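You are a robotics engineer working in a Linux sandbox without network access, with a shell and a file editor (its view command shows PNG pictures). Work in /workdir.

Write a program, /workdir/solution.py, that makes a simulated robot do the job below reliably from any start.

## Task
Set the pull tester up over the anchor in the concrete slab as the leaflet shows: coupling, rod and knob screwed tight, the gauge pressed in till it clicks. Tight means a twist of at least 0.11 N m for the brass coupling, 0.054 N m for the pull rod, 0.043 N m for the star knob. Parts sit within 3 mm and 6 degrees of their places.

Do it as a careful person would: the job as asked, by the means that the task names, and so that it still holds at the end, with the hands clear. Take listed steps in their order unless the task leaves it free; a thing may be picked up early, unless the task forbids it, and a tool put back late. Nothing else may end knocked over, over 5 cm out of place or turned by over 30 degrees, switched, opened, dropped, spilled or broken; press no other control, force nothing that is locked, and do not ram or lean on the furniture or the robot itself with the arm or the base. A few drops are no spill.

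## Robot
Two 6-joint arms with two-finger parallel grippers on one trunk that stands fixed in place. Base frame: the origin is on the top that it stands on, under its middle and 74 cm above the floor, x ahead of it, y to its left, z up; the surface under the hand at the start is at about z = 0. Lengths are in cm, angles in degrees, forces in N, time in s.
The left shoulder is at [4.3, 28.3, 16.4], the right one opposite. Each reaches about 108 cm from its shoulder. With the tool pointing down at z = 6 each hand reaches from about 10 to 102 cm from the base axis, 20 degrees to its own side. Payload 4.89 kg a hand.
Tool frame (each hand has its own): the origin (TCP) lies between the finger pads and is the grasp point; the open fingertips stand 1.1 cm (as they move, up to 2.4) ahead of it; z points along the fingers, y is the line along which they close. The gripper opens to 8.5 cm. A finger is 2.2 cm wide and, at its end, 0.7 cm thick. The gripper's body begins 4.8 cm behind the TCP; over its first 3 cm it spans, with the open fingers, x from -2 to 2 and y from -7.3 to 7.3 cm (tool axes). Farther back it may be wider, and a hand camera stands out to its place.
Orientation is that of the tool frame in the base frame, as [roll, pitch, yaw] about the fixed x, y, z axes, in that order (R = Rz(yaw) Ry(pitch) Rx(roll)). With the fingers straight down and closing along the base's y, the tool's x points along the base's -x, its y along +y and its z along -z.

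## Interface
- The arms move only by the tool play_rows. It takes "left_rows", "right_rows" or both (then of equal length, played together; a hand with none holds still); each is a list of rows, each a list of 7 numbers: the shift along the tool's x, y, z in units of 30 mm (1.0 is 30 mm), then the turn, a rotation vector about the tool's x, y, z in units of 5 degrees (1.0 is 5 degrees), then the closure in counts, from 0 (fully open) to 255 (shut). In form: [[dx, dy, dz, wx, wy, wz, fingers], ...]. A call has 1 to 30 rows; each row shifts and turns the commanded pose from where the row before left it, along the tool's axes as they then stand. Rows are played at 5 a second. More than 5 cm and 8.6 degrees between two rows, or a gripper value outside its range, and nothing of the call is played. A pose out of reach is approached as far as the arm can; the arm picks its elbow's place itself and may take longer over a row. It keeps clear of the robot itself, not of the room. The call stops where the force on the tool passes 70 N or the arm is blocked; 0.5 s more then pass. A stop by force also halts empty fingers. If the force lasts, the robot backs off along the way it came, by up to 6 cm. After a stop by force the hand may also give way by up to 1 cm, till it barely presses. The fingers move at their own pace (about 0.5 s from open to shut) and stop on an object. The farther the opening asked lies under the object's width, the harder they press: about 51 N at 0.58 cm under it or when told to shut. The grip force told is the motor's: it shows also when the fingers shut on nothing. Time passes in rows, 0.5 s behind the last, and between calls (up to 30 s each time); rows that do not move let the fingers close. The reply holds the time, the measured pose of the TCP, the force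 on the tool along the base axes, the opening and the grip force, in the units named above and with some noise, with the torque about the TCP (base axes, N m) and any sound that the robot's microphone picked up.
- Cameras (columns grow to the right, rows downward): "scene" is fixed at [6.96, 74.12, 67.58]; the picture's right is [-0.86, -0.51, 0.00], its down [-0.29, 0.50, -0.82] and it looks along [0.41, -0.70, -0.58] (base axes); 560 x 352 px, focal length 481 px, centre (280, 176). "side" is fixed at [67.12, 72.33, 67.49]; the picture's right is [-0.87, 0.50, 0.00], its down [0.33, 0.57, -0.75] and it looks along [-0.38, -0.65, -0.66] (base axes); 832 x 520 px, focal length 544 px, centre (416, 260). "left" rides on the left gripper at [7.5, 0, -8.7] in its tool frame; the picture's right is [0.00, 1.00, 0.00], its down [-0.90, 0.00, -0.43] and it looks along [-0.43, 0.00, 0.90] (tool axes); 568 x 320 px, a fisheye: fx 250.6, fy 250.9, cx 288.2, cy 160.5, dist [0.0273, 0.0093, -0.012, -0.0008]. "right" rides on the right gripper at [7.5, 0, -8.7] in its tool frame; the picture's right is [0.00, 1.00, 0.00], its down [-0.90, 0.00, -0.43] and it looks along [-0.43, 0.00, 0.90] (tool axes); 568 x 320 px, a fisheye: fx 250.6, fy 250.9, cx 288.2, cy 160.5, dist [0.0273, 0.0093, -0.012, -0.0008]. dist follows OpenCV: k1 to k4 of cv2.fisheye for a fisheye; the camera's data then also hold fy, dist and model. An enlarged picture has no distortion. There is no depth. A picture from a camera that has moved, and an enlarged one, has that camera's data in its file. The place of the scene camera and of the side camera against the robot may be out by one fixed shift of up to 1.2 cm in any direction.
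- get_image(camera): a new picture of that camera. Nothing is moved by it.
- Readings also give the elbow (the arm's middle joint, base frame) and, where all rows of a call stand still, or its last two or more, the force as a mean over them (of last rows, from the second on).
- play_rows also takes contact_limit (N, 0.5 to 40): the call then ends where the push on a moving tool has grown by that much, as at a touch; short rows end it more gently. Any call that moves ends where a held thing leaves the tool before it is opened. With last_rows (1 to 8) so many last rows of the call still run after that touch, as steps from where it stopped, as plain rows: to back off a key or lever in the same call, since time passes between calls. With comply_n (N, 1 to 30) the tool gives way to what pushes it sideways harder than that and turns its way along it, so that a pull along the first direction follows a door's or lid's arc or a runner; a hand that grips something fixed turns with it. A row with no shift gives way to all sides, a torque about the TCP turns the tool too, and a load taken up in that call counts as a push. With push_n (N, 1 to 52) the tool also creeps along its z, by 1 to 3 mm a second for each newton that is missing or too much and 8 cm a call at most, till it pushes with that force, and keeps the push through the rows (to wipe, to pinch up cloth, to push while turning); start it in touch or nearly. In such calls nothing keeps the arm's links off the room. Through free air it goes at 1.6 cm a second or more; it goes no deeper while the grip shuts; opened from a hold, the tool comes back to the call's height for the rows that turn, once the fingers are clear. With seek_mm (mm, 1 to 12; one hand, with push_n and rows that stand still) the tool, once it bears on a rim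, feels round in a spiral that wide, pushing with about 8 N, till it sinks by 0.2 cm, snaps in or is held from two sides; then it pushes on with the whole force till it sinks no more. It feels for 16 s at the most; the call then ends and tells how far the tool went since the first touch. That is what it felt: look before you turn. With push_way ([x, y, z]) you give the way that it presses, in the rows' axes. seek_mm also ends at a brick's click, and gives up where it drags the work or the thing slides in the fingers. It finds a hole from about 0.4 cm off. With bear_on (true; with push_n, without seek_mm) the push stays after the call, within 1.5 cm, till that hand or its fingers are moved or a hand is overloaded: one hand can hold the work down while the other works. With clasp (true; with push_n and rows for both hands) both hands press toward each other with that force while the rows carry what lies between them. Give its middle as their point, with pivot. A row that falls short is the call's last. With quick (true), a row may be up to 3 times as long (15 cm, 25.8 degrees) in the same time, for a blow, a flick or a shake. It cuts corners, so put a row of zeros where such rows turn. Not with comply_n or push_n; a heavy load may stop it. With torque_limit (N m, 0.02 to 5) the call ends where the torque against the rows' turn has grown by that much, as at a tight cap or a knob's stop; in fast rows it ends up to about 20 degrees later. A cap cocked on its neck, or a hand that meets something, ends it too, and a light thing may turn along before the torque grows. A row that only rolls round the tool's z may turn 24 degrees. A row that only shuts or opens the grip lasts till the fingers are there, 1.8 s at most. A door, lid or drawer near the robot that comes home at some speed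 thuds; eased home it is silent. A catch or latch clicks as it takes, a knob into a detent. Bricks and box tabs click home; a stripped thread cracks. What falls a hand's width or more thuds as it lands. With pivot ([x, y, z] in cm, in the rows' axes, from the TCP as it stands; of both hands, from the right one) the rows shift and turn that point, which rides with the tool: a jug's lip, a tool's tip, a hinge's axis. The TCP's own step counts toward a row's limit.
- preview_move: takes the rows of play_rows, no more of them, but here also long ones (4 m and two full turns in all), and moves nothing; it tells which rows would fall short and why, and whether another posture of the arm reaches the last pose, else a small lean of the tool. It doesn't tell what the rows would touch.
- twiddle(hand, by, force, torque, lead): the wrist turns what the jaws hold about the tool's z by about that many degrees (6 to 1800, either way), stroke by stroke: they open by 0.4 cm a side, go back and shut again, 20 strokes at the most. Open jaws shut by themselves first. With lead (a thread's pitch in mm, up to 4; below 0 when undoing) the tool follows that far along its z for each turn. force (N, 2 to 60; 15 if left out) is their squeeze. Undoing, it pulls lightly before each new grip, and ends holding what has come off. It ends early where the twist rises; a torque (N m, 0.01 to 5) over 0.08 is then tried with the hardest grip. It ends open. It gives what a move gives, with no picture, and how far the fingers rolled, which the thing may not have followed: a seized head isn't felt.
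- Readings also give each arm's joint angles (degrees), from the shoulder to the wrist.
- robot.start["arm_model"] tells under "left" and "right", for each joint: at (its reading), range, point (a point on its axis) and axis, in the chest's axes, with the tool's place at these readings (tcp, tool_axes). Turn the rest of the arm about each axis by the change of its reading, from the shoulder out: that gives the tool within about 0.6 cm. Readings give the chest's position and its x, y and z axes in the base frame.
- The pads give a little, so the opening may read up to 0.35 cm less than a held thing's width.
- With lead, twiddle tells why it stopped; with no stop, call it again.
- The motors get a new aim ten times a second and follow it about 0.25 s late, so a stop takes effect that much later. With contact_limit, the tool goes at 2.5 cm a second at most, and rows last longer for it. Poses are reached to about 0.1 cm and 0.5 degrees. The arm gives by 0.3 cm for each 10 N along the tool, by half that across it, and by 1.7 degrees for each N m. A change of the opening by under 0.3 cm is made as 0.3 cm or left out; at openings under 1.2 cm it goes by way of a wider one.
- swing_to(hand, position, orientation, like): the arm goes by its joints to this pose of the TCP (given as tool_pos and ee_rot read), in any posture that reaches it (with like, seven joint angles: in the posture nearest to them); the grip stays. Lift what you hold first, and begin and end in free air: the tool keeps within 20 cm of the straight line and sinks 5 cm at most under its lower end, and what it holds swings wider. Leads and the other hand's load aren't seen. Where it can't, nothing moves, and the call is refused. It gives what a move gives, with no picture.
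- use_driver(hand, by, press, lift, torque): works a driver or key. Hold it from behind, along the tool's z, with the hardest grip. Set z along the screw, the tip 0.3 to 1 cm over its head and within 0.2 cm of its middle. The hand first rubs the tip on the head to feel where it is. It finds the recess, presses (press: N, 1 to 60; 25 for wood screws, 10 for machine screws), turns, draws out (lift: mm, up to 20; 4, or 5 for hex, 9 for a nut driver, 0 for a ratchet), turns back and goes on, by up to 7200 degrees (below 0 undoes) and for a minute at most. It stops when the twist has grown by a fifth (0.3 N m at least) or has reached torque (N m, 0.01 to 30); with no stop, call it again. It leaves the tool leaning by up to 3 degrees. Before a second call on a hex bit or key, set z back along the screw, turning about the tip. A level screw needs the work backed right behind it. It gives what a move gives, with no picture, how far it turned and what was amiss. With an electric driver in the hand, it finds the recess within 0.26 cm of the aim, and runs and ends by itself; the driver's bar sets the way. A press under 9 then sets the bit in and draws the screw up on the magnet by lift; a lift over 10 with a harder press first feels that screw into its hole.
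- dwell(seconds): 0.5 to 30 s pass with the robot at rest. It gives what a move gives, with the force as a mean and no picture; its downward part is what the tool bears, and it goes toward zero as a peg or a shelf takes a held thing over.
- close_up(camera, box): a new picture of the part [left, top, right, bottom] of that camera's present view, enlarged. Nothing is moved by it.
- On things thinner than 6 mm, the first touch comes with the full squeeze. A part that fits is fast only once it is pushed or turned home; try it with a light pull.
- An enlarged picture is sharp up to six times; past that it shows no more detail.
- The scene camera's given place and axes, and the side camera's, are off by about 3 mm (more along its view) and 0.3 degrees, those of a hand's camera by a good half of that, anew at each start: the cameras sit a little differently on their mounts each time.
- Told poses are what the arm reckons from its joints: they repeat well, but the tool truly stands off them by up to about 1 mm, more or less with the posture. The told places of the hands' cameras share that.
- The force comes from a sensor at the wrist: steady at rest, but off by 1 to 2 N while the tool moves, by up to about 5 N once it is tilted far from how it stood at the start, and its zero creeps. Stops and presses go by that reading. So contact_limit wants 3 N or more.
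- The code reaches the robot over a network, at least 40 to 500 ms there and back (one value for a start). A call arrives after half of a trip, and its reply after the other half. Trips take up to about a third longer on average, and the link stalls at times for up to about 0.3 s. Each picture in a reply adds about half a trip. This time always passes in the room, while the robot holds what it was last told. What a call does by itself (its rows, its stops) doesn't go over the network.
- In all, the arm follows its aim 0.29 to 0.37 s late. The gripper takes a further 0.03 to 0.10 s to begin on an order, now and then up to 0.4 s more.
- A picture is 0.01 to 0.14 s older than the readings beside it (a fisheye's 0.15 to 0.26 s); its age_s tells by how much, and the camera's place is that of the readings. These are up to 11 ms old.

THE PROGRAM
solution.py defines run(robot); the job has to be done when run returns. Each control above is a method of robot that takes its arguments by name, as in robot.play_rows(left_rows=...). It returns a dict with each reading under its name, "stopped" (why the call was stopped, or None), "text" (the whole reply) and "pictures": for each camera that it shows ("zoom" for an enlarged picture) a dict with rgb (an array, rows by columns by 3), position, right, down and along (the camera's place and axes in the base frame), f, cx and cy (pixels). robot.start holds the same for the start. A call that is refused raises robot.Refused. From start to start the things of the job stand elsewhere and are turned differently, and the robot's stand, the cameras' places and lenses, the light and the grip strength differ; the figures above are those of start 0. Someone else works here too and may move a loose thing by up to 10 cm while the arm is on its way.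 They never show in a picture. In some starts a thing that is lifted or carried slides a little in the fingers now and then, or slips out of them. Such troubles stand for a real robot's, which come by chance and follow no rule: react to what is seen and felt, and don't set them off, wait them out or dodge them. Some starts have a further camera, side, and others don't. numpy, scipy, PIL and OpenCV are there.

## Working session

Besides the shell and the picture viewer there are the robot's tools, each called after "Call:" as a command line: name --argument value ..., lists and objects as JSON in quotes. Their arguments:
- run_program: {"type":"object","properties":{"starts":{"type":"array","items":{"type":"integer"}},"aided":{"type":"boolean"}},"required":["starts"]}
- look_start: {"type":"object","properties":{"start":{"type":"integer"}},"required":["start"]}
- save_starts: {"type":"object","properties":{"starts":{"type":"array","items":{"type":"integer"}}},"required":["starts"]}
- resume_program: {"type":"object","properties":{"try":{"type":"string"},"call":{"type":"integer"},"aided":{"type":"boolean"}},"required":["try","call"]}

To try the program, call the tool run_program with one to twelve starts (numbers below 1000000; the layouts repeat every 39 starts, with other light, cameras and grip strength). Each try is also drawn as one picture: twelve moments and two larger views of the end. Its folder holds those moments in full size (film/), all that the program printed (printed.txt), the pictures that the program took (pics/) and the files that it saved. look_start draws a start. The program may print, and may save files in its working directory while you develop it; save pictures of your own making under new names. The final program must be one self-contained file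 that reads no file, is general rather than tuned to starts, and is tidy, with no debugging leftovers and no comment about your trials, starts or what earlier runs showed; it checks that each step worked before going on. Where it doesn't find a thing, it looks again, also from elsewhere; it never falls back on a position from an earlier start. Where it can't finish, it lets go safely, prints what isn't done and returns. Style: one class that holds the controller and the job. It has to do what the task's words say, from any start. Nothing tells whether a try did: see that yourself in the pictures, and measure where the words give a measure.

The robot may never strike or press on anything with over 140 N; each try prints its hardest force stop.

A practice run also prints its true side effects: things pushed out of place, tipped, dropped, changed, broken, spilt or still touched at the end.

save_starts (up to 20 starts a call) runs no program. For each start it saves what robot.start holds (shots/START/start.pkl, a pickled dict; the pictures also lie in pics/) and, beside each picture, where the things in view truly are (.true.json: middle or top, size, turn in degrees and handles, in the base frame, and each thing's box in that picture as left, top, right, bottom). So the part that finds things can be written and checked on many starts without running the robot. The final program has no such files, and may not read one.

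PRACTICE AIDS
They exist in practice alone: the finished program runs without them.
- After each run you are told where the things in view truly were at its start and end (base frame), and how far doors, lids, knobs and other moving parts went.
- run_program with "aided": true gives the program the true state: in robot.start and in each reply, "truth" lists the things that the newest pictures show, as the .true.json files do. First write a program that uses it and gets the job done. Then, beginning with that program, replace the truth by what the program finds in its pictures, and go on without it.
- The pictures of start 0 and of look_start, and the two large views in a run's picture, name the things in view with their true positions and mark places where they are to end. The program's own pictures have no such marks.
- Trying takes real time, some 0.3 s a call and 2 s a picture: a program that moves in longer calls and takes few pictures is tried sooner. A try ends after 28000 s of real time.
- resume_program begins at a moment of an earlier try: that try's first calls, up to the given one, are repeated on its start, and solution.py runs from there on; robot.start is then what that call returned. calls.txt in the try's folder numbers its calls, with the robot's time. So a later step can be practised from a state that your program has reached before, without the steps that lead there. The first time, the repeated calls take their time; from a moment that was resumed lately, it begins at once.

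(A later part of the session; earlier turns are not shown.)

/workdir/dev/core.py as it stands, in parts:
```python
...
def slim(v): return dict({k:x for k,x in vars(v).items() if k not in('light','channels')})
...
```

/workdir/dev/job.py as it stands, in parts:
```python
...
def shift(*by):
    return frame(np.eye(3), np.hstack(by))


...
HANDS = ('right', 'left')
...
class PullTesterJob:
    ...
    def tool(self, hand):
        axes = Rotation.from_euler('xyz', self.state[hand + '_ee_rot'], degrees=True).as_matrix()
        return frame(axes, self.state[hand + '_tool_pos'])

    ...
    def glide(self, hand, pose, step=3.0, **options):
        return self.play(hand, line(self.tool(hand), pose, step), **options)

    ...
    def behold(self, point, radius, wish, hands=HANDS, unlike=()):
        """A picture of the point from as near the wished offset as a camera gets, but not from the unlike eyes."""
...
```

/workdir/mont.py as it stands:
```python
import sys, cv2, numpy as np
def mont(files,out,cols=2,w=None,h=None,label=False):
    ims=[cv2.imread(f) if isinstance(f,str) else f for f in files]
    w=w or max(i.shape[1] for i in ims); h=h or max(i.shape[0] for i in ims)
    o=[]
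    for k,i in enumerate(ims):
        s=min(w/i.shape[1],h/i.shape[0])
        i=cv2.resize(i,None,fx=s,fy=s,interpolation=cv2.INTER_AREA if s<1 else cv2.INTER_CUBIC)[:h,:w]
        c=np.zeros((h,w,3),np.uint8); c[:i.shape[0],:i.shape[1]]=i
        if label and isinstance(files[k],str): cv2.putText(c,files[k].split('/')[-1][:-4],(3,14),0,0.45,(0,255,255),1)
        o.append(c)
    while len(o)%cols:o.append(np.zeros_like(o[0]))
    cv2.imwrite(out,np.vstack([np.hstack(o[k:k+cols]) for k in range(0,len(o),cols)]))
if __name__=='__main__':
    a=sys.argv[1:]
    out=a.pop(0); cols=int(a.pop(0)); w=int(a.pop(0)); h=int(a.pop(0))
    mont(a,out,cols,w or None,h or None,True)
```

```bash
cd /workdir && cat src/e_arms.py src/m_motion.py
```

```text
# -------------------------------------------------------------------------------------------- arms

HANDS = ('right', 'left')
OTHER = dict(zip(HANDS, HANDS[::-1]))
MIRROR = {'right': np.eye(4), 'left': np.diag([1.0, -1.0, 1.0, 1.0])}
ROOT = np.array([6.0, -42.0, 16.4])
UPPER, FORE, ASIDE, WRIST, REACH = 42.5, 39.2, 13.4, 10.0, 24.2
LIMITS = np.array([[-160, -88, 12, -60, 18, -168], [160, 105, 157, 265, 162, 168]], float)
LINK_RADII = (6.5, 5.6, 6.4, 4.6, 4.6, 4.6, 4.5)
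LINK_BALLS = (4, 9, 4, 10, 4, 4, 4)
CAMERA = frame(np.array([[0, 1, 0], [-0.903, 0, -0.43], [-0.43, 0, 0.903]]).T, (7.5, 0, -8.7))
DOWN = turn(Y, 180)
OPEN = 8.5


def forward(hand, joints):
    """The tool's poses, and the two ends of each link, for rows of joint angles."""
    a = np.radians(np.atleast_2d(joints)).T[:, :, None]
    out = np.cos(a[0]) * X + np.sin(a[0]) * Y
    side = np.cross(Z, out)
    pitch = a[1] + a[2] - a[3] + np.pi / 2
    upper, fore, link, square = (np.sin(t) * out + np.cos(t) * Z for t in (a[1], a[1] + a[2], pitch, pitch + np.pi / 2))
    z = square * np.sin(a[4]) + side * np.cos(a[4])
    x = -link * np.cos(a[5]) - np.cross(z, link) * np.sin(a[5])
    elbow = ROOT + UPPER * upper
    first = elbow + FORE * fore
    second = first + ASIDE * side
    third = second + WRIST * link
    tools = np.tile(np.eye(4), (len(z), 1, 1))
    tools[:, :3] = np.stack([x, np.cross(z, x), z, third + REACH * z], -1)
    links = np.array([(ROOT + 0 * side, ROOT + 15.5 * side), (ROOT + 13.8 * side, elbow + 13.8 * side),
                      (elbow + 15.5 * side, elbow - side), (elbow + 0.7 * side, first + 0.7 * side),
                      (first - 1.5 * side, second), (second - 1.5 * link, third), (third - 1.5 * z, third + 8 * z)])
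    return MIRROR[hand] @ tools @ MIRROR[hand], links.transpose(2, 0, 1, 3) @ MIRROR[hand][:3, :3]


def solve(hand, tools):
    """Joint angles for each tool pose, with the elbow up; NaN where there are none."""
    tools = MIRROR[hand] @ np.reshape(tools, (-1, 4, 4)) @ MIRROR[hand]
    x, z = tools[:, :3, 0], tools[:, :3, 2]
    wrist = tools[:, :3, 3] - REACH * z - ROOT
    with np.errstate(invalid='ignore', divide='ignore'):
        swing = np.arctan2(wrist[:, 1], wrist[:, 0]) - np.arcsin(ASIDE / np.hypot(wrist[:, 0], wrist[:, 1]))
        out = np.cos(swing)[:, None] * X + np.sin(swing)[:, None] * Y
        pitch = np.arctan2(dot(z, out), z[:, 2]) % (2 * np.pi) - np.pi / 2
        link = np.sin(pitch)[:, None] * out + np.cos(pitch)[:, None] * Z
        r, h = dot(wrist, out) - WRIST * np.sin(pitch), wrist[:, 2] - WRIST * np.cos(pitch)
        elbow = np.arccos((r * r + h * h - UPPER ** 2 - FORE ** 2) / (2 * UPPER * FORE))
        lift = np.arctan2(r, h) - np.arctan2(FORE * np.sin(elbow), UPPER + FORE * np.cos(elbow))
        joints = np.degrees(np.stack([swing, lift, elbow, lift + elbow + np.pi / 2 - pitch,
                                      np.arccos(dot(z, np.cross(Z, out))),
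                                      np.arctan2(-dot(x, np.cross(z, link)), -dot(x, link))], -1))
    joints[:, 0] = wrapped(joints[:, 0])
    joints[~np.all((joints >= LIMITS[0]) & (joints <= LIMITS[1]), 1)] = np.nan
    return joints


def fingertip(width):
    """How far the fingertips stand ahead of the TCP at this opening."""
    return min(2.35, math.sqrt(5.7 ** 2 - (width / 2 - 0.5) ** 2) - 3.24)


def finger_solids(width):
    half, tip = width / 2, fingertip(width)
    spans = [(1.1, (half, half + 0.7), (tip - 3.75, tip)), (0.75, (half + 0.7, half + 1.35), (tip - 4.4, tip - 0.65)),
             (1.9, (half + 0.2, half + 1.5), (tip - 5.0, tip - 3.7)), (1.35, (half + 1.5, half + 3.25), (tip - 5.6, tip - 4.3)),
             (2.0, (2.2, max(half + 3.25, 6.8)), (-9.2, tip - 5.6))]
    return [block((-x, x), side * np.array(ys), zs) for x, ys, zs in spans for side in (1, -1)] + [
        block((-1.9, 1.9), (-2.2, 2.2), (-9.2, -4.85))]


def hand_solids(width):
    return finger_solids(width) + [tube(3.8, -15, -8.6), block((-5.5, -3), (-1.7, 1.7), (-12.2, -8.3)),
                                   block((3.5, 9.9), (-1.3, 1.3), (-11.8, -8.0))]


def skin(solids):
    """Points that cover the surfaces of the solids, closer on the thin ones."""
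    points = []
    for pose, half, hole in solids:
        box = np.array([half[0], half[1] or half[0], half[2]])
        spacing = np.clip(1.3 * box.min(), 0.55, 1.6)
        grid = np.stack(np.meshgrid(*(np.linspace(-1, 1, math.ceil(2 * h / spacing) + 1) for h in box)), -1).reshape(-1, 3)
        grid = grid[np.abs(grid).max(1) > 0.999]
        if not half[1]:
            grid[:, :2] = unit(grid[:, :2]) * np.abs(grid[:, :2]).max(1, keepdims=True)
            grid = grid[length(grid[:, :2]) * box[0] >= hole]
        points.append(carry(pose, grid * box))
    return np.vstack(points)


@functools.lru_cache
def hand_skin(tenths):
    return skin(hand_solids(tenths / 10))


def rod_between(start, end, radius):
    pose = shift((start + end) / 2) @ aligned(Z, end - start)
    return pose, (radius, 0.0, length(end - start) / 2 + 0.7 * radius), 0.0


def link_solids(hand, joints):
    return pack([rod_between(*ends, radius) for ends, radius in zip(forward(hand, joints)[1][0], LINK_RADII)])


def link_balls(links):
    """Centres (row, ball, xyz) and radii of balls that fill the links."""
    centres = [links[:, i, :1] + np.linspace(0, 1, n)[:, None] * (links[:, i, 1:] - links[:, i, :1])
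               for i, n in enumerate(LINK_BALLS)]
    return np.concatenate(centres, 1), np.repeat(LINK_RADII, LINK_BALLS)


def gaps(bodies, points, radii=0.0, horizon=3.0):
    """For each row of points, the least gap to any of the bodies, up to the horizon."""
    flat, radii = points.reshape(-1, 3), np.broadcast_to(radii, points.shape[:-1]).ravel()
    least, pad = np.full(len(flat), horizon), horizon + radii.max()
    for solids in bodies:
        extent = (np.abs(solids.pose[:, :3, :3]) @ np.where(solids.half > 0, solids.half, solids.half[:, :1])[..., None])[..., 0]
        low, high = (solids.pose[:, :3, 3] - extent).min(0) - pad, (solids.pose[:, :3, 3] + extent).max(0) + pad
        near = np.nonzero((flat[:, 2] < high[2]) & (flat[:, 0] > low[0]) & (flat[:, 0] < high[0])
                          & (flat[:, 1] > low[1]) & (flat[:, 1] < high[1]))[0]
        least[near] = np.minimum(least[near], distance(solids, flat[near]) - radii[near])
    return least.reshape(len(points), -1).min(1)


def spread(poses, points):
    """The points as each of the poses carries them."""
    return points @ poses[:, :3, :3].transpose(0, 2, 1) + poses[:, None, :3, 3]


def line(start, end, step=4.0):
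    """Poses from start (left out) to end, a row apart."""
    way = step_of(inverse(start) @ end)
    count = max(1, math.ceil(max(length(way[:3]) / step, math.degrees(length(way[3:])) / (2 * step))))
    return np.array([start @ nudge(way * (i + 1) / count) for i in range(count)])


def sweep(hand, corners):
    """Joint angles along straight lines through the corners (the first left out), a row apart."""
    rows = []
    for start, end in zip(corners, corners[1:]):
        tools = forward(hand, np.linspace(start, end, 21))[0]
        steps = np.linalg.inv(tools[:-1]) @ tools[1:]
        turns = np.degrees(Rotation.from_matrix(steps[:, :3, :3]).magnitude())
        effort = np.cumsum(np.hstack([0, np.maximum(length(steps[:, :3, 3]) / 4.4, turns / 7.8)
                                      .clip(np.abs(end - start).max() / 200 + 1e-6)]))
        shares = np.interp(np.linspace(0, effort[-1], math.ceil(effort[-1]) + 1)[1:], effort, np.linspace(0, 1, 21))
        rows.append(start + shares[:, None] * (end - start))
    return np.vstack(rows)


FIXTURES = [pack([tube(7.7, 0, 10.5, 0, ROOT[:2] * (1, side)), tube(6.3, 10, 23.5, 0, ROOT[:2] * (1, side))]) for side in (1, -1)] + [
    pack([tube(5.3, 0, 8.2), block((-12, 6.8), (-2.8, 2.8), (7.8, 11.7))]),
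    pack([rod_between(np.array(a, float), np.array(b, float), 2.6)
          for a, b in (((0, 0, 11), (-19, 0, 75)), ((-19, 0, 75), (0, 0, 105)))])]


# --------------------------------------------------------------------------------------------- job

PARKS = [(swing, lift, lift + 90 + bend, 90 + 2 * lift + bend, 90, 0) for swing in (0, 30, -25, 60, 90)
         for lift, bend in ((-20, 0), (-5, -40))]
ROOMY = 2.0


class PullTesterJob:
    def __init__(self, robot):
        self.robot, self.state = robot, robot.start
        self.shapes = build_models()
        self.random = np.random.default_rng(0)
        self.things = []
        self.closure = dict.fromkeys(HANDS, 0)
        self.load = dict.fromkeys(HANDS)
        self.mount = dict.fromkeys(HANDS, np.eye(4))
        far, right = table_corner([robot.start['pictures'][camera] for camera in ('scene', *HANDS)])
        self.floor = 0.0
        self.active = 'right'
        self.room = np.array([[-28.0, right - 0.5, 0.0], [far + 0.5, 75.0, 130.0]])

    # ------------------------------------------------------------------------------------ readings

    def tool(self, hand):
        axes = Rotation.from_euler('xyz', self.state[hand + '_ee_rot'], degrees=True).as_matrix()
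        return frame(axes, self.state[hand + '_tool_pos'])

    def joints(self, hand):
        return np.delete(np.array(self.state[hand + '_joint angles'], float), 2)

    def width(self, hand):
        return float(np.clip(self.state[hand + '_width'], 0, OPEN))

    def force(self, hand):
        return np.array(self.state.get(hand + '_mean force', self.state[hand + '_force']), float)

    # ----------------------------------------------------------------------------------- clearance

    def bodies(self, without=()):
        apart = [id(thing) for thing in (*without, *self.load.values())]
        return [placed(thing.shape.solids, thing.pose) for thing in self.things if id(thing) not in apart]

    def arm_bodies(self, hand, joints=None):
        joints = self.joints(hand) if joints is None else joints
        tool, load = forward(hand, joints)[0][0], self.load[hand]
        return [link_solids(hand, joints), placed(pack(hand_solids(self.width(hand))), tool)] + (
            [placed(load.shape.solids, tool @ load.grip)] if load else [])

    def hand_points(self, hand):
        points, load = hand_skin(round(10 * self.width(hand))), self.load[hand]
        return np.vstack([points, carry(load.grip, load.shape.hull)]) if load else points

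    def room_gaps(self, points, radii=0.0):
        return (np.minimum(points - self.room[0], self.room[1] - points).min(-1) - radii).min(1)

    def hand_gaps(self, tools, points, without=(), horizon=3.0):
        points = spread(tools, points)
        return np.min([gaps(self.bodies(without) + FIXTURES, points, 0.0, horizon), self.room_gaps(points),
                       points[..., 2].min(1) - self.floor], 0)

    def link_gaps(self, hand, joints):
        """What the links keep from the things, the room and their own arm, beyond the least they need."""
        tools, links = forward(hand, joints)
        balls, radii = link_balls(links)
        fixtures = [solids for index, solids in enumerate(FIXTURES) if index != HANDS.index(hand)]
        around = np.minimum(gaps(self.bodies() + fixtures, balls[:, 3:], radii[3:], 4.0),
                            self.room_gaps(balls[:, 3:], radii[3:]))
        grip = spread(tools, np.array([[7.5, 0, -10], [0, 0, -1], [0, 3.5, -6], [0, -3.5, -6]]))
        own = length(grip[:, :, None] - balls[:, None, :27]) - radii[:27] - np.array([2.5, 4, 4, 4])[:, None]
        folded = length(balls[:, 27:, None] - balls[:, None, :13]) - radii[27:, None] - radii[:13]
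        return np.minimum(around - 0.5, np.minimum(own.min((1, 2)), folded.min((1, 2)) + 1.0) + 1.0)

    def arms_gaps(self, hand, joints, other=None):
        """What this arm keeps from the other, beyond the least it needs."""
        tools, links = forward(hand, joints)
        bodies = self.arm_bodies(OTHER[hand], other)
        return np.minimum(gaps(bodies, *link_balls(links), 12.0),
                          gaps(bodies, spread(tools, self.hand_points(hand)[::4]), 0.0, 12.0)) - 1.5

    def clearance(self, hand, joints, alone=False):
        least = np.minimum(self.link_gaps(hand, joints), self.hand_gaps(forward(hand, joints)[0], self.hand_points(hand)))
        return least if alone else np.minimum(least, self.arms_gaps(hand, joints))

    # -------------------------------------------------------------------------------------- motion

    def play(self, hand, poses, still=2, **options):
        """Plays a row to each pose and then the still rows; returns why it stopped early, if it did."""
        poses, rows = [self.tool(hand), *poses], []
        for before, after in zip(poses, poses[1:]):
            step = step_of(inverse(before) @ after)
            rows.append([*(step[:3] / 3).tolist(), *(np.degrees(step[3:]) / 5).tolist(), self.closure[hand]])
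        rows += [[0] * 6 + [self.closure[hand]]] * still
        for first in range(0, len(rows), 30):
            self.state = self.robot.play_rows(**{hand + '_rows': rows[first:first + 30]}, **options)
            if self.state['stopped']:
                return self.state['stopped']
        return None

    def glide(self, hand, pose, step=3.0, **options):
        return self.play(hand, line(self.tool(hand), pose, step), **options)

    def set_fingers(self, hand, width):
        self.closure[hand] = int(np.clip(round(255 * (1 - (width - 0.05) / OPEN)), 0, 255))
        self.play(hand, [], 2)
        return self.width(hand)

    def route(self, hand, goal):
        """Rows of joint angles that lead clear of everything to the goal, or None."""
        start = self.joints(hand)
        ends = forward(hand, [start, goal])[0]
        needs = np.minimum(self.clearance(hand, [start, goal]), ROOMY) - 0.2

        def clear(a, b):
            rows = np.linspace(a, b, 2 * len(sweep(hand, [a, b])) + 1)
            away = length(forward(hand, rows)[0][:, None, :3, 3] - ends[:, :3, 3])
            need = np.minimum((needs + 0.1 * away).min(1), ROOMY - 0.2)
            return all(np.all(self.clearance(hand, rows[i::3]) >= need[i::3]) for i in range(min(3, len(rows))))

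        if clear(start, goal):
            return sweep(hand, [start, goal])
        rises = [shift(0, 0, rise) @ ends for rise in (6, 12, 20, 28)]
        ways = [list(solve(hand, pair)[keep]) for pair in rises for keep in ([0], [1], [0, 1])]
        for attempt in range(150):
            lifted = solve(hand, rises[self.random.integers(4)])
            middle = (start + goal) / 2 + self.random.normal(size=6) * (25, 20, 25, 25, 10, 25) - (0, 15, 0, 15, 0, 0)
            ways.append([[middle], [lifted[0], middle], [middle, lifted[1]], [lifted[0], middle, lifted[1]]][attempt % 4])
        for vias in ways:
            corners = [start, *vias, goal]
            if (np.all((vias >= LIMITS[0]) & (vias <= LIMITS[1])) and self.clearance(hand, vias).min() >= needs.min()
                    and all(clear(a, b) for a, b in zip(corners, corners[1:]))):
                return sweep(hand, corners)
        return None

    def follow(self, hand, rows):
        tools = forward(hand, rows)[0]
        stopped = self.play(hand, tools)
        miss = step_of(inverse(tools[-1]) @ self.tool(hand))
        if stopped or length(miss[:3]) > 0.6 or length(miss[3:]) > 0.04:
            raise RuntimeError(f'the {hand} arm did not get where it was sent')

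    def make_way(self, hand, needed):
        """Parks the other arm where it leaves this one room for the needed joint angles."""
        other = OTHER[hand]
        if self.arms_gaps(hand, needed).min() > 7:
            return
        parks = [park for park in np.array(PARKS, float) if self.clearance(other, park, alone=True)[0] > 1]
        room = [min(self.arms_gaps(hand, needed, park).min(), 9) for park in parks]
        for index in np.argsort(np.negative(room), kind='stable'):
            if room[index] <= self.arms_gaps(hand, needed).min() + 1:
                break
            rows = self.route(other, parks[index]) if self.clearance(other, parks[index])[0] > 1 else None
            if rows is not None:
                self.follow(other, rows)
                break

    def travel(self, hand, pose, then=()):
        """Takes the tool to the pose; then names further poses that the other arm must leave room for."""
        goal = solve(hand, pose)[0]
        needed = np.vstack([np.linspace(self.joints(hand), goal, 6), solve(hand, then)])
        if np.isnan(needed).any():
            raise RuntimeError(f'a place is out of the {hand} arm\'s reach')
        self.make_way(hand, needed)
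        rows = self.route(hand, goal) if self.clearance(hand, goal)[0] > 0 else None
        if rows is None:
            raise RuntimeError(f'the {hand} arm has no free way')
        self.active = hand
        self.follow(hand, rows)

    # ------------------------------------------------------------------------------------- looking

    def blockers(self, hand):
        """The robot's solids that may stand in the view of this hand's camera."""
        return joined([placed(pack(finger_solids(self.width(hand) - 0.1)), self.tool(hand)), *FIXTURES,
                       chosen(link_solids(hand, self.joints(hand)), slice(4)), *self.arm_bodies(OTHER[hand])])

    def snap(self, hand, point, radius):
        """An enlarged picture, by this hand's camera, of what lies within the radius of the point."""
        lens = self.robot.start['pictures'][hand]
        local = carry(inverse(self.tool(hand) @ CAMERA), point)
        middle = lens_pixels(lens, local)
        half = np.clip(lens['f'] * math.atan2(radius, length(local)), 47, 150)
        middle = np.clip(middle, half, np.array(lens['rgb'].shape[1::-1]) - half)
        box = np.round(np.hstack([middle - half, middle + half])).astype(int).tolist()
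        picture = self.robot.close_up(camera=hand, box=box)['pictures']['zoom']
        told = camera_pose(picture)
        view = make_view(picture, told @ self.mount[hand], self.blockers(hand))
        view.hand, view.told, view.tool = hand, told, self.tool(hand)
        return view

    def behold(self, point, radius, wish, hands=HANDS, unlike=()):
        """A picture of the point from as near the wished offset as a camera gets, but not from the unlike eyes."""
        rays = np.array([unit(wish)] + [Z + math.tan(math.radians(slant)) * heading(angle)
                                        for slant in (8, 16, 25, 35, 45) for angle in range(0, 360, 30)])
        eyes = np.vstack([point + unit(rays) * length(wish) * scale for scale in (1, 1.35)])
        costs = 6 * length(eyes - point - wish) / length(wish)
        for eye in unlike:
            costs += 12 * np.maximum(0.55 - length(unit(eyes - point) - unit(eye - point)), 0)
        world = joined(self.bodies() + FIXTURES)
        world = chosen(world, distances(world, point[None])[:, 0] > 0.8)
        costs += 9 * np.array([hidden(world, point[None], eye)[0] for eye in eyes])
        facings = np.array([heading(angle) for angle in range(0, 360, 30)])
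        tools = gaze(np.repeat(eyes, len(facings), 0), point, np.tile(facings, (len(eyes), 1)))
        options = []
        for hand in hands:
            joints = solve(hand, tools)
            effort = (np.repeat(costs, len(facings)) + np.abs(joints - self.joints(hand)).max(1) / 70
                      + 1.5 * (hand != self.active))
            options += [(effort[i], hand, i, joints[i]) for i in np.nonzero(~np.isnan(effort))[0]]
        failures = 0
        for _, hand, index, joints in sorted(options, key=lambda option: option[:3]):
            arm = chosen(link_solids(hand, joints), slice(4))
            if (hidden(arm, point[None], eyes[index // len(facings)], -1.5)[0]
                    or self.link_gaps(hand, joints)[0] < 1 or self.clearance(hand, joints, alone=True)[0] < ROOMY):
                continue
            try:
                self.travel(hand, tools[index])
                return self.snap(hand, point, radius)
            except RuntimeError:
                failures += 1
                if failures == 4:
                    break
        return None
```

```bash
cd /workdir && cat dev/core.py dev/x1.py dev/show.py build.sh && cat runs/007_start3/solution.py
```

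```text
import glob,pickle,sys,time,os,json
sys.path.insert(0,'/workdir'); sys.path.insert(0,'/workdir/dev')
from job import *
from mont import mont
np.set_printoptions(precision=3,suppress=True,linewidth=160)
M=build_models()
def load(run): return pickle.load(open(glob.glob(f'/workdir/runs/{run}*/pics.pkl')[0],'rb'))
def told(p): return frame(np.array([p['right'],p['down'],p['along']]).T,p['position'])
def V(p): return make_view(p,told(p),NOTHING)
def slim(v): return dict({k:x for k,x in vars(v).items() if k not in('light','channels')})
def fat(d):
    v=make_view(dict(rgb=d['rgb'],f=d['f'],cx=d['centre'][0]+.5,cy=d['centre'][1]+.5),d['pose'],d['blockers'])
    for k in d:
        if k not in vars(v): setattr(v,k,d[k])
    return v
def draw(view,items,world=NOTHING,crop=None,size=600,gain=1.0):
    """items: (shape,pose)"""
    lo,hi=np.zeros(2),view.size.astype(float)
    if crop is not None:
        c,d=project(view,np.asarray(crop[0],float)); r=crop[1]*view.f/d; lo,hi=c-r,c+r
    s=size/(hi-lo).max()
    A=np.array([[s,0,-lo[0]*s],[0,s,-lo[1]*s]])
    im=cv2.warpAffine(np.ascontiguousarray(view.rgb[:,:,::-1]),A,(size,size),flags=cv2.INTER_CUBIC)
    if gain!=1: im=(255*(im/255.)**gain).astype(np.uint8)
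    for sh,T in items:
        o=outline(sh,T,view,obstacles(view,world,carry(T,sh.middle),sh.radius),max(0.5,3/s))
        for u in (o.pixel-lo)*s: cv2.circle(im,(int(round(u[0]*16)),int(round(u[1]*16))),12,(0,255,0),-1,cv2.LINE_AA,4)
    return im
FLAT=np.eye(6)[:,[0,1,5]]
def rings(shape,pairs,centres=((0,0),),reach=0.12,first=1.0,top=16):
    """per-ring residuals: dr,dz"""
    G={}
    for T,v in pairs:
        pix=v.f/length(carry(T,shape.middle)-v.pose[:3,3])
        o=outline(shape,T,v,NOTHING,1.5)
        if not len(o.at): continue
        gap,st=match(v,o,max(2,reach*pix)); J=pull(v,o,T[:3,3])[:,:3]@T[:3,:3]/pix
        L=carry(inverse(T),o.at); C=np.array(centres,float)
        for l,j,g,s in zip(L,J,gap/pix,st):
            ci=int(np.argmin(length(C-l[:2])-np.where(np.arange(len(C))==0,first,0)))
            d=l[:2]-C[ci]; r=np.hypot(*d)
            G.setdefault((min(ci,1),round(float(r)+0.002,2),round(float(l[2]),2)),[]).append((j[:2]@d/max(r,1e-6),j[2],g,s))
    for k in sorted(sorted(G,key=lambda k:-len(G[k]))[:top]):
        a=np.array(G[k])
        if len(a)<25: continue
        x=np.zeros(2)
        for it in range(8):
            w=a[:,3]/(1+((a[:,2]-a[:,:2]@x)/0.03)**2)
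            x=np.linalg.solve((a[:,:2].T*w)@a[:,:2]+0.3*np.eye(2),(a[:,:2].T*w)@a[:,2])
        print(k,len(a),'-> r %.3f z %.3f'%(k[1]+x[0],k[2]+x[1]),'strength %.2f inl %.2f'%(a[:,3].mean(),np.mean((np.abs(a[:,2]-a[:,:2]@x)<0.03)&(a[:,3]>0))))
def plane(v,T,ur,vr,s,step=1,gain=1.0):
    U,W=np.meshgrid(np.arange(ur[0],ur[1],1/s),np.arange(vr[0],vr[1],1/s))
    im=sample(v.rgb,project(v,carry(T,np.stack([U,W,0*U],-1)))[0])[:,:,::-1]
    im=np.ascontiguousarray((255*(im/255.)**gain).astype(np.uint8)); ov=im.copy()
    for a in np.arange(np.ceil(ur[0]/step)*step,ur[1],step):
        x=int(round((a-ur[0])*s)); cv2.line(ov,(x,0),(x,9999),(0,255,0),1); cv2.putText(im,f'{a:g}',(x+2,10),0,0.35,(0,255,255))
    for a in np.arange(np.ceil(vr[0]/step)*step,vr[1],step):
        y=int(round((a-vr[0])*s)); cv2.line(ov,(0,y),(9999,y),(0,255,0),1); cv2.putText(im,f'{a:g}',(0,y-2),0,0.35,(0,255,255))
    return cv2.addWeighted(im,0.75,ov,0.25,0)
def survey(n):
    D=pickle.load(open(sorted(glob.glob(f'/workdir/runs/*_start{n}/survey.pkl'))[-1],'rb')); return [fat(v) for v in D['views']],D
from core import *
def short(J,h='right'):
    s=J.state; return f"t{s['time']:.0f} p{np.round(s[h+'_tool_pos'],2).tolist()} F{np.round(J.force(h),1).tolist()} M{np.round(s[h+'_torque'],3).tolist()} w{s[h+'_width']} g{s[h+'_grip_force']} stop={str(s['stopped'])[:60]}"
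def tail(J):
    keys=('left_','right_','chest','time:')
    return ' | '.join(l for l in J.state['text'].split('\n') if l and not l.startswith(keys) and 'joints allow' not in l)
def thing(J,kind,pose):
    t=Record(kind=kind,shape=J.shapes[kind],pose=pose); J.things.append(t); return t
def scene3(J):
    thing(J,'slab',upright((32.013,10.457,0),0.04)); thing(J,'rod_holder',upright((32.5,-16,0))); thing(J,'leg_holder',upright((25.6,34.8,0),-2)); thing(J,'leaflet',upright((61.3,30.3,0),-1))
    D={}
    for k,p,y in (('coupling',(50.1,2.7,0),0),('rod',(40.3,-8.4,1.8),0),('leg',(19.3,19.2,0),0),('leg',(46.1,25.7,0),0),('leg',(46.5,13.1,0),0),
      ('bridge',(23.45,39.7,1.4),-26),('cell',(19.8,-7.3,0.2),12),('bearing',(49.9,-4.5,0),0),('washer',(33.3,-22.6,2.3),0),('knob',(47.5,-25.5,0),64),('gauge',(17.5,-27.1,0),0)):
        D.setdefault(k,[]).append(thing(J,k,upright(p,y)))
    return D
def refine(J,t,views,**kw):
    t.pose=fit(t.shape,t.pose,views,joined(J.bodies([t])),**kw); return agreement(t.shape,t.pose,views,joined(J.bodies([t])))
def crude_pick(J,t,h,pics,goal=None):
    w,lo,hi=t.shape.hold; c=carry(t.pose,t.shape.middle)
    views=[]
    for a in (150,270):
        v=J.behold(c,t.shape.radius+2,23*unit(Z+0.55*heading(a)),(h,),[v.pose[:3,3] for v in views]); views.append(v); v.tag=t.kind; pics.append(slim(v))
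    print(t.kind,'agree',np.round(refine(J,t,views),2),t.pose[:3,3],round(tilt_of(t.pose),1))
    if tilt_of(t.pose)<3: t.pose=upright(t.pose[:3,3],bearing_of(t.pose[:3,0]))
    ang=np.arange(0,360,60) if t.kind=='knob' else np.arange(0,360,15)
    if t.kind=='knob': ang=ang+0
    G=np.array([turn(Z,a)@shift(0,0,lo+fingertip(w))@DOWN for a in ang]); T=t.pose@G
    sc=np.minimum(J.hand_gaps(T,hand_skin(round(10*(w+1.2))),[t]),1.0)
    if t.kind=='cell': sc=sc-np.where(np.abs(np.sin(np.radians(ang)))>0.6,5,0)
    q=solve(h,T); ok=~np.isnan(q).any(1); sc[~ok]=-9; sc[ok]=np.minimum(sc[ok],J.link_gaps(h,q[ok]))-np.abs(q[ok,5])/2000
    q=solve(h,shift(0,0,8)@T); ok=~np.isnan(q).any(1); sc[~ok]=-9; cl=J.clearance(h,q[ok],True); sc[ok]=np.minimum(sc[ok],cl-0.3)
    if goal is not None: sc[np.isnan(solve(h,goal@G)).any(1)]=-9
    i=np.argmax(sc); print(' grasp',ang[i],sc[i].round(2))
    J.travel(h,shift(0,0,8)@T[i]); J.set_fingers(h,w+1.2); J.glide(h,T[i],still=3); J.set_fingers(h,0); print(' ',short(J,h))
    t.grip=inverse(J.tool(h))@t.pose; J.load[h]=t
    J.glide(h,shift(0,0,10)@J.tool(h))
    v=J.snap(h,carry(J.tool(h)@t.grip,t.shape.middle),t.shape.radius+1); v.tag='hand '+t.kind; pics.append(slim(v))
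    P=fit(t.shape,J.tool(h)@t.grip,[v],freedom=np.hstack([np.vstack([J.tool(h)[:3,:1],np.zeros((3,1))])]+([np.vstack([np.zeros((3,1)),J.tool(h)[:3,2:3]])] if t.shape.period else [])))
    g=inverse(J.tool(h))@P; print('  inhand',t.grip[:3,3],g[:3,3],np.round(agreement(t.shape,P,[v]),2)); t.grip=g
def hover(J,t,h,goal,above,free=True):
    T=np.array([goal@turn(Z,a)@inverse(t.grip) for a in (range(0,360,15) if free is True else free)])
    q=solve(h,T); ok=~np.isnan(q).any(1); sc=np.minimum(J.hand_gaps(T,hand_skin(round(10*(t.shape.hold[0]+1.2)))),1.0); sc[~ok]=-9; sc[ok]-=np.abs(q[ok,5])/2000
    q=solve(h,shift(0,0,above+4)@T); ok=~np.isnan(q).any(1); sc[~ok]=-9; sc[ok]=np.minimum(sc[ok],J.clearance(h,q[ok],True))
    i=np.argmax(sc); print(' place',i,sc[i].round(2))
    J.travel(h,shift(0,0,above+4)@T[i]); J.glide(h,shift(0,0,above)@T[i],still=3); J.glide(h,shift(0,0,above)@T[i],still=2)
    return T[i]
def release(J,t,h,up=8):
    t.pose=J.tool(h)@t.grip; J.load[h]=None; J.set_fingers(h,t.shape.hold[0]+1.2); J.glide(h,shift(0,0,up)@J.tool(h))
def curve(J,h,w,steps):
    J.set_fingers(h,0); J.state=J.robot.dwell(seconds=0.6); out=[(0,J.state[h+'_torque'][2])]; a=0; T0=J.tool(h)
    for s in steps:
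        J.state=J.robot.play_rows(**{h+'_rows':[[0,0,0,0,0,s/5,255]]+[[0]*6+[255]]*2}); a+=s
        out.append((a,round(math.degrees(step_of(inverse(T0)@J.tool(h))[5]),1),J.state[h+'_torque'][2]))
    print('curve',out); J.set_fingers(h,w+1.2)
def screw(J,h,T,torque,force=20):
    for k in range(4):
        J.state=J.robot.twiddle(hand=h,by=1800,force=force,torque=torque,lead=1.75); print(' tw',short(J,h),'above seat %.2f'%(J.tool(h)[2,3]-T[2,3]),tail(J)[:40])
        if J.state['stopped']: break
def lower(J,h,T,limit=5):
    J.glide(h,shift(0,0,-0.3)@T,0.25,contact_limit=limit); print(' down',short(J,h),'above seat %.2f'%(J.tool(h)[2,3]-T[2,3]),tail(J)[230:])
import sys,pickle,cv2,glob
sys.path.insert(0,'/workdir')
from mont import mont
run=sys.argv[1]; P=pickle.load(open(glob.glob(f'/workdir/runs/{run}*/pics.pkl')[0],'rb'))
cols=int(sys.argv[2]); sz=int(sys.argv[3]); idx=[int(a) for a in sys.argv[4:]] or range(len(P))
ims=[]
for i in idx:
    im=P[i]['rgb'][:,:,::-1].copy(); cv2.putText(im,f"{i} {P[i].get('tag','')}",(4,22),0,0.7,(0,255,255),2); ims.append(im)
mont(ims,'/workdir/v/a.png',cols,sz,sz)
#!/bin/bash
cat /workdir/src/[a-z]_*.py > /workdir/dev/job.py
import sys; sys.path.insert(0,'/workdir/dev')
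from core import *
def run(robot):
    J=PullTesterJob(robot); t0=time.process_time()
    for h in HANDS:
        T=J.tool(h); J.glide(h,shift(0,0,max(0,36-T[2,3]))@T,4,still=1)
    J.floor=29
    far,right=J.room[1,0],J.room[0,1]
    out=[]
    for k,dy in enumerate((26,44,62,80,98)):
        for dx in (57,41,25)[::1 if k%2 else -1]:
            p=np.array([far-dx,right+dy,0.])
            v=J.behold(p,20,46*Z,HANDS[:2] if dy<80 else HANDS[::-1])
            if v is None: print('none',p); continue
            out.append(slim(v)); print(v.hand[0],(v.pose[:3,3]-p).round(0),end=' ')
    pickle.dump(dict(views=out,room=J.room),open('survey.pkl','wb'))
    print(J.state['time'],time.process_time()-t0)
```

```bash
cd /workdir && ls shots/3 shots/3/pics; sed -n 21,60p v/truths.txt | cut -c1-200; cat shots/3/pics/*side*.true.json | head -c 2500
```

```text
shots/3:
pics
start.pkl

shots/3/pics:
000_left.json
000_left.png
000_left.true.json
000_right.json
000_right.png
000_right.true.json
000_scene.json
000_scene.png
000_scene.true.json
000_side.json
000_side.png
000_side.true.json
--- 0
   brass coupling [26.6, -38.5, 1.7] [3.2, 3.2, 3.4] 124.0 0 [0.0, 3.4]
   force gauge [49.3, -2.9, 2.0] [4.9, 4.9, 4.0] -27.0 0 [0.0, 4.0]
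   gauge holder [32.5, -26.0, 1.4] [21.2, 20.4, 2.8] -90.0 0 [0.0, 2.8]
   hardened washer [33.3, -32.6, 2.5] [3.0, 3.0, 0.3] -90.0 0 [2.3, 2.6]
   leg and bridge holder [30.9, 27.3, 1.5] [15.6, 19.6, 3.0] -78.0 0 [0.0, 3.0]
   load cell [22.9, -14.1, 1.9] [10.1, 5.0, 2.8] -118.0 6 [-0.1, 3.8]
   pull rod [40.3, -18.4, 7.1] [2.0, 2.0, 10.6] -90.0 0 [1.8, 12.5]
   pull tester leaflet [61.4, 27.5, 13.3] [42.0, 19.3, 26.5] -92.0 0 [0.0, 26.5]
   star knob [38.4, -39.5, 1.6] [5.6, 5.0, 3.1] -1.0 0 [0.0, 3.1]
   tester bridge [20.6, 20.2, 2.2] [11.7, 10.4, 2.2] -144.0 9 [-0.1, 4.5]
   tester leg [46.5, 27.5, 3.2] [1.8, 1.8, 6.4] -60.0 0 [0.0, 6.4]
   tester leg [47.9, 22.6, 3.2] [1.8, 1.8, 6.4] 68.0 0 [0.0, 6.4]
   tester leg [48.2, 18.3, 3.2] [1.8, 1.8, 6.4] 48.0 0 [0.0, 6.4]
   thrust bearing [8.8, -19.2, 0.6] [3.2, 3.2, 1.1] -56.0 0 [0.0, 1.1]
--- 1
   brass coupling [45.1, 2.7, 1.7] [3.2, 3.2, 3.4] -156.0 0 [0.0, 3.4]
   force gauge [48.9, -6.2, 2.0] [4.9, 4.9, 4.0] 149.0 0 [0.0, 4.0]
   gauge holder [32.5, -21.0, 1.4] [21.2, 20.4, 2.8] -90.0 0 [0.0, 2.8]
   hardened washer [33.3, -27.6, 2.5] [3.0, 3.0, 0.3] -90.0 0 [2.3, 2.6]
   leg and bridge holder [26.5, 33.2, 1.5] [15.6, 19.6, 3.0] -98.0 0 [0.0, 3.0]
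   load cell [25.5, -7.8, 1.4] [10.1, 5.0, 2.8] -23.0 0 [0.0, 2.8]
   pull rod [40.3, -13.4, 7.1] [2.0, 2.0, 10.6] -90.0 0 [1.8, 12.5]
   pull tester leaflet [60.6, 31.0, 13.3] [42.0, 19.3, 26.5] -92.0 0 [0.0, 26.5]
   star knob [22.9, -25.7, 3.0] [5.6, 5.0, 3.1] -79.0 0 [1.4, 4.5]
   tester bridge [27.0, 44.2, 2.0] [11.7, 10.4, 2.2] -157.0 10 [0.0, 4.0]
   tester leg [13.0, 7.0, 3.2] [1.8, 1.8, 6.4] -115.0 0 [0.0, 6.4]
   tester leg [32.2, 20.9, 0.9] [1.8, 1.8, 6.4] -179.0 90 [-0.4, 2.1]
   tester leg [43.7, 41.1, 3.2] [1.8, 1.8, 6.4] -167.0 0 [0.0, 6.4]
   thrust bearing [20.1, -34.8, 0.6] [3.2, 3.2, 1.1] -70.0 0 [0.0, 1.1]
--- 2
   brass coupling [21.5, -26.8, 1.4] [3.2, 3.2, 3.4] -85.0 96 [-0.7, 3.5]
   force gauge [44.4, -11.1, 2.0] [4.9, 4.9, 4.0] 161.0 0 [0.0, 4.0]
   hardened washer [36.1, -32.6, 2.5] [3.0, 3.0, 0.3] -90.0 0 [2.3, 2.6]
   leg and bridge holder [35.9, 25.0, 1.5] [15.6, 19.6, 3.0] -93.0 0 [0.0, 3.0]
   load cell [35.7, -40.5, 2.0] [10.1, 5.0, 2.8] 87.0 7 [0.0, 3.9]
   pull rod [43.1, -18.4, 7.1] [2.0, 2.0, 10.6] -90.0 0 [1.8, 12.5]
   pull tester leaflet [60.0, 25.3, 13.3] [42.0, 19.3, 26.5] -90.0 0 [0.0, 26.5]
   star knob [24.3, -42.4, 1.6] [5.6, 5.0, 3.1] 75.0 0 [0.0, 3.1]
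   tester bridge [26.3, 23.9, 2.5] [11.7, 10.4, 2.2] -173.0 0 [1.4, 3.6]
{"time_s": 0.0, "things": [{"name": "tester leg", "centre": [19.3, 19.2, 3.2], "size": [1.8, 1.8, 6.4], "yaw": 59.0, "tilt": 0, "foot_top_z": [0.0, 6.4], "box": [348, 306, 360, 317]}, {"name": "tester leg", "centre": [46.1, 25.7, 3.2], "size": [1.8, 1.8, 6.4], "yaw": -128.0, "tilt": 0, "foot_top_z": [0.0, 6.4], "box": [285, 193, 299, 208]}, {"name": "tester leg", "centre": [46.5, 13.1, 3.2], "size": [1.8, 1.8, 6.4], "yaw": -9.0, "tilt": 0, "foot_top_z": [0.0, 6.4], "box": [342, 175, 353, 191]}, {"name": "tester bridge", "centre": [25.0, 38.9, 2.5], "size": [11.7, 10.4, 2.2], "yaw": -116.0, "tilt": 0, "foot_top_z": [1.4, 3.6], "box": [223, 288, 280, 341]}, {"name": "load cell", "centre": [22.2, -6.8, 2.0], "size": [10.1, 5.0, 2.8], "yaw": 12.0, "tilt": 7, "foot_top_z": [-0.1, 4.1], "box": [455, 242, 487, 286]}, {"name": "thrust bearing", "centre": [49.9, -4.5, 0.6], "size": [3.2, 3.2, 1.1], "yaw": 153.0, "tilt": 0, "foot_top_z": [0.0, 1.1], "box": [414, 144, 428, 159]}, {"name": "hardened washer", "centre": [33.3, -22.6, 2.5], "size": [3.0, 3.0, 0.3], "yaw": -90.0, "tilt": 0, "foot_top_z": [2.3, 2.6], "box": [516, 188, 530, 202]}, {"name": "brass coupling", "centre": [50.1, 2.7, 1.7], "size": [3.2, 3.2, 3.4], "yaw": -91.0, "tilt": 0, "foot_top_z": [0.0, 3.4], "box": [382, 149, 397, 167]}, {"name": "pull rod", "centre": [40.3, -8.4, 7.1], "size": [2.0, 2.0, 10.6], "yaw": -90.0, "tilt": 0, "foot_top_z": [1.8, 12.5], "box": [446, 164, 457, 187]}, {"name": "star knob", "centre": [47.5, -25.5, 1.6], "size": [5.6, 5.0, 3.1], "yaw": 64.0, "tilt": 0, "foot_top_z": [0.0, 3.1], "box": [501, 120, 527, 145]}, {"name": "force gauge", "centre": [17.5, -27.1, 2.0], "size": [4.9, 4.9, 4.0], "yaw": 31.0, "tilt": 0, "foot_top_z":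 [0.0, 4.0], "box": [555, 245, 581, 269]}, {"name": "pull tester leaflet", "centre": [61.3, 30.3, 13.3], "size": [42.0, 19.3, 26.5], "yaw": -91.0, "tilt": 0, "foot_top_z": [0.0, 26.5], "box": [90, 32, 359, 211]}, {"name": "gauge holder", "centre": [32.5, -16.0, 1.4], "size": [21.2, 20.4, 2.8], "yaw": -90.0, "tilt": 0, "foot_top_z": [0.0, 2.8], "box": [434, 150, 556, 267]}, {"name": "leg and bridge holder", "centre": [25.6, 34.8, 1.5], "size": [15.6, 19.6, 3.0], "yaw": -92.0, "tilt": 0, "foot_top_z": [0.0, 3.0], "box": [227, 250, 322, 346]}]}
```

View /workdir/start0/pics/000_side.png

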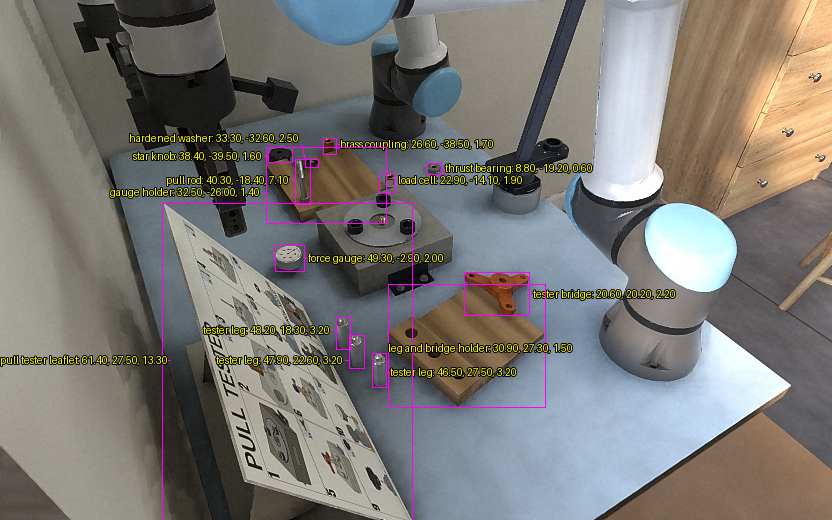

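```bash
cd /workdir && cat > solution.py <<'EOF'
import sys; sys.path.insert(0,'/workdir/dev')
from core import *
def run(robot):
    J=PullTesterJob(robot); t0=time.process_time()
    for h in HANDS:
        T=J.tool(h); J.glide(h,shift(0,0,max(0,36-T[2,3]))@T,4,still=1)
    J.floor=29
    far,right=J.room[1,0],J.room[0,1]
    out=[]
    for k,dy in enumerate((26,44,62,80,98)):
        for dx in (57,41,25)[::1 if k%2 else -1]:
            p=np.array([far-dx,right+dy,0.])
            v=J.behold(p,20,46*Z)
            if v is None: print('none',p); continue
            out.append(slim(v))
    pickle.dump(dict(views=out,room=J.room),open('survey.pkl','wb'))
    print(''.join(v['hand'][0] for v in out),round(J.state['time']),round(time.process_time()-t0))
EOF
./build.sh
```

```text
(no output)
```

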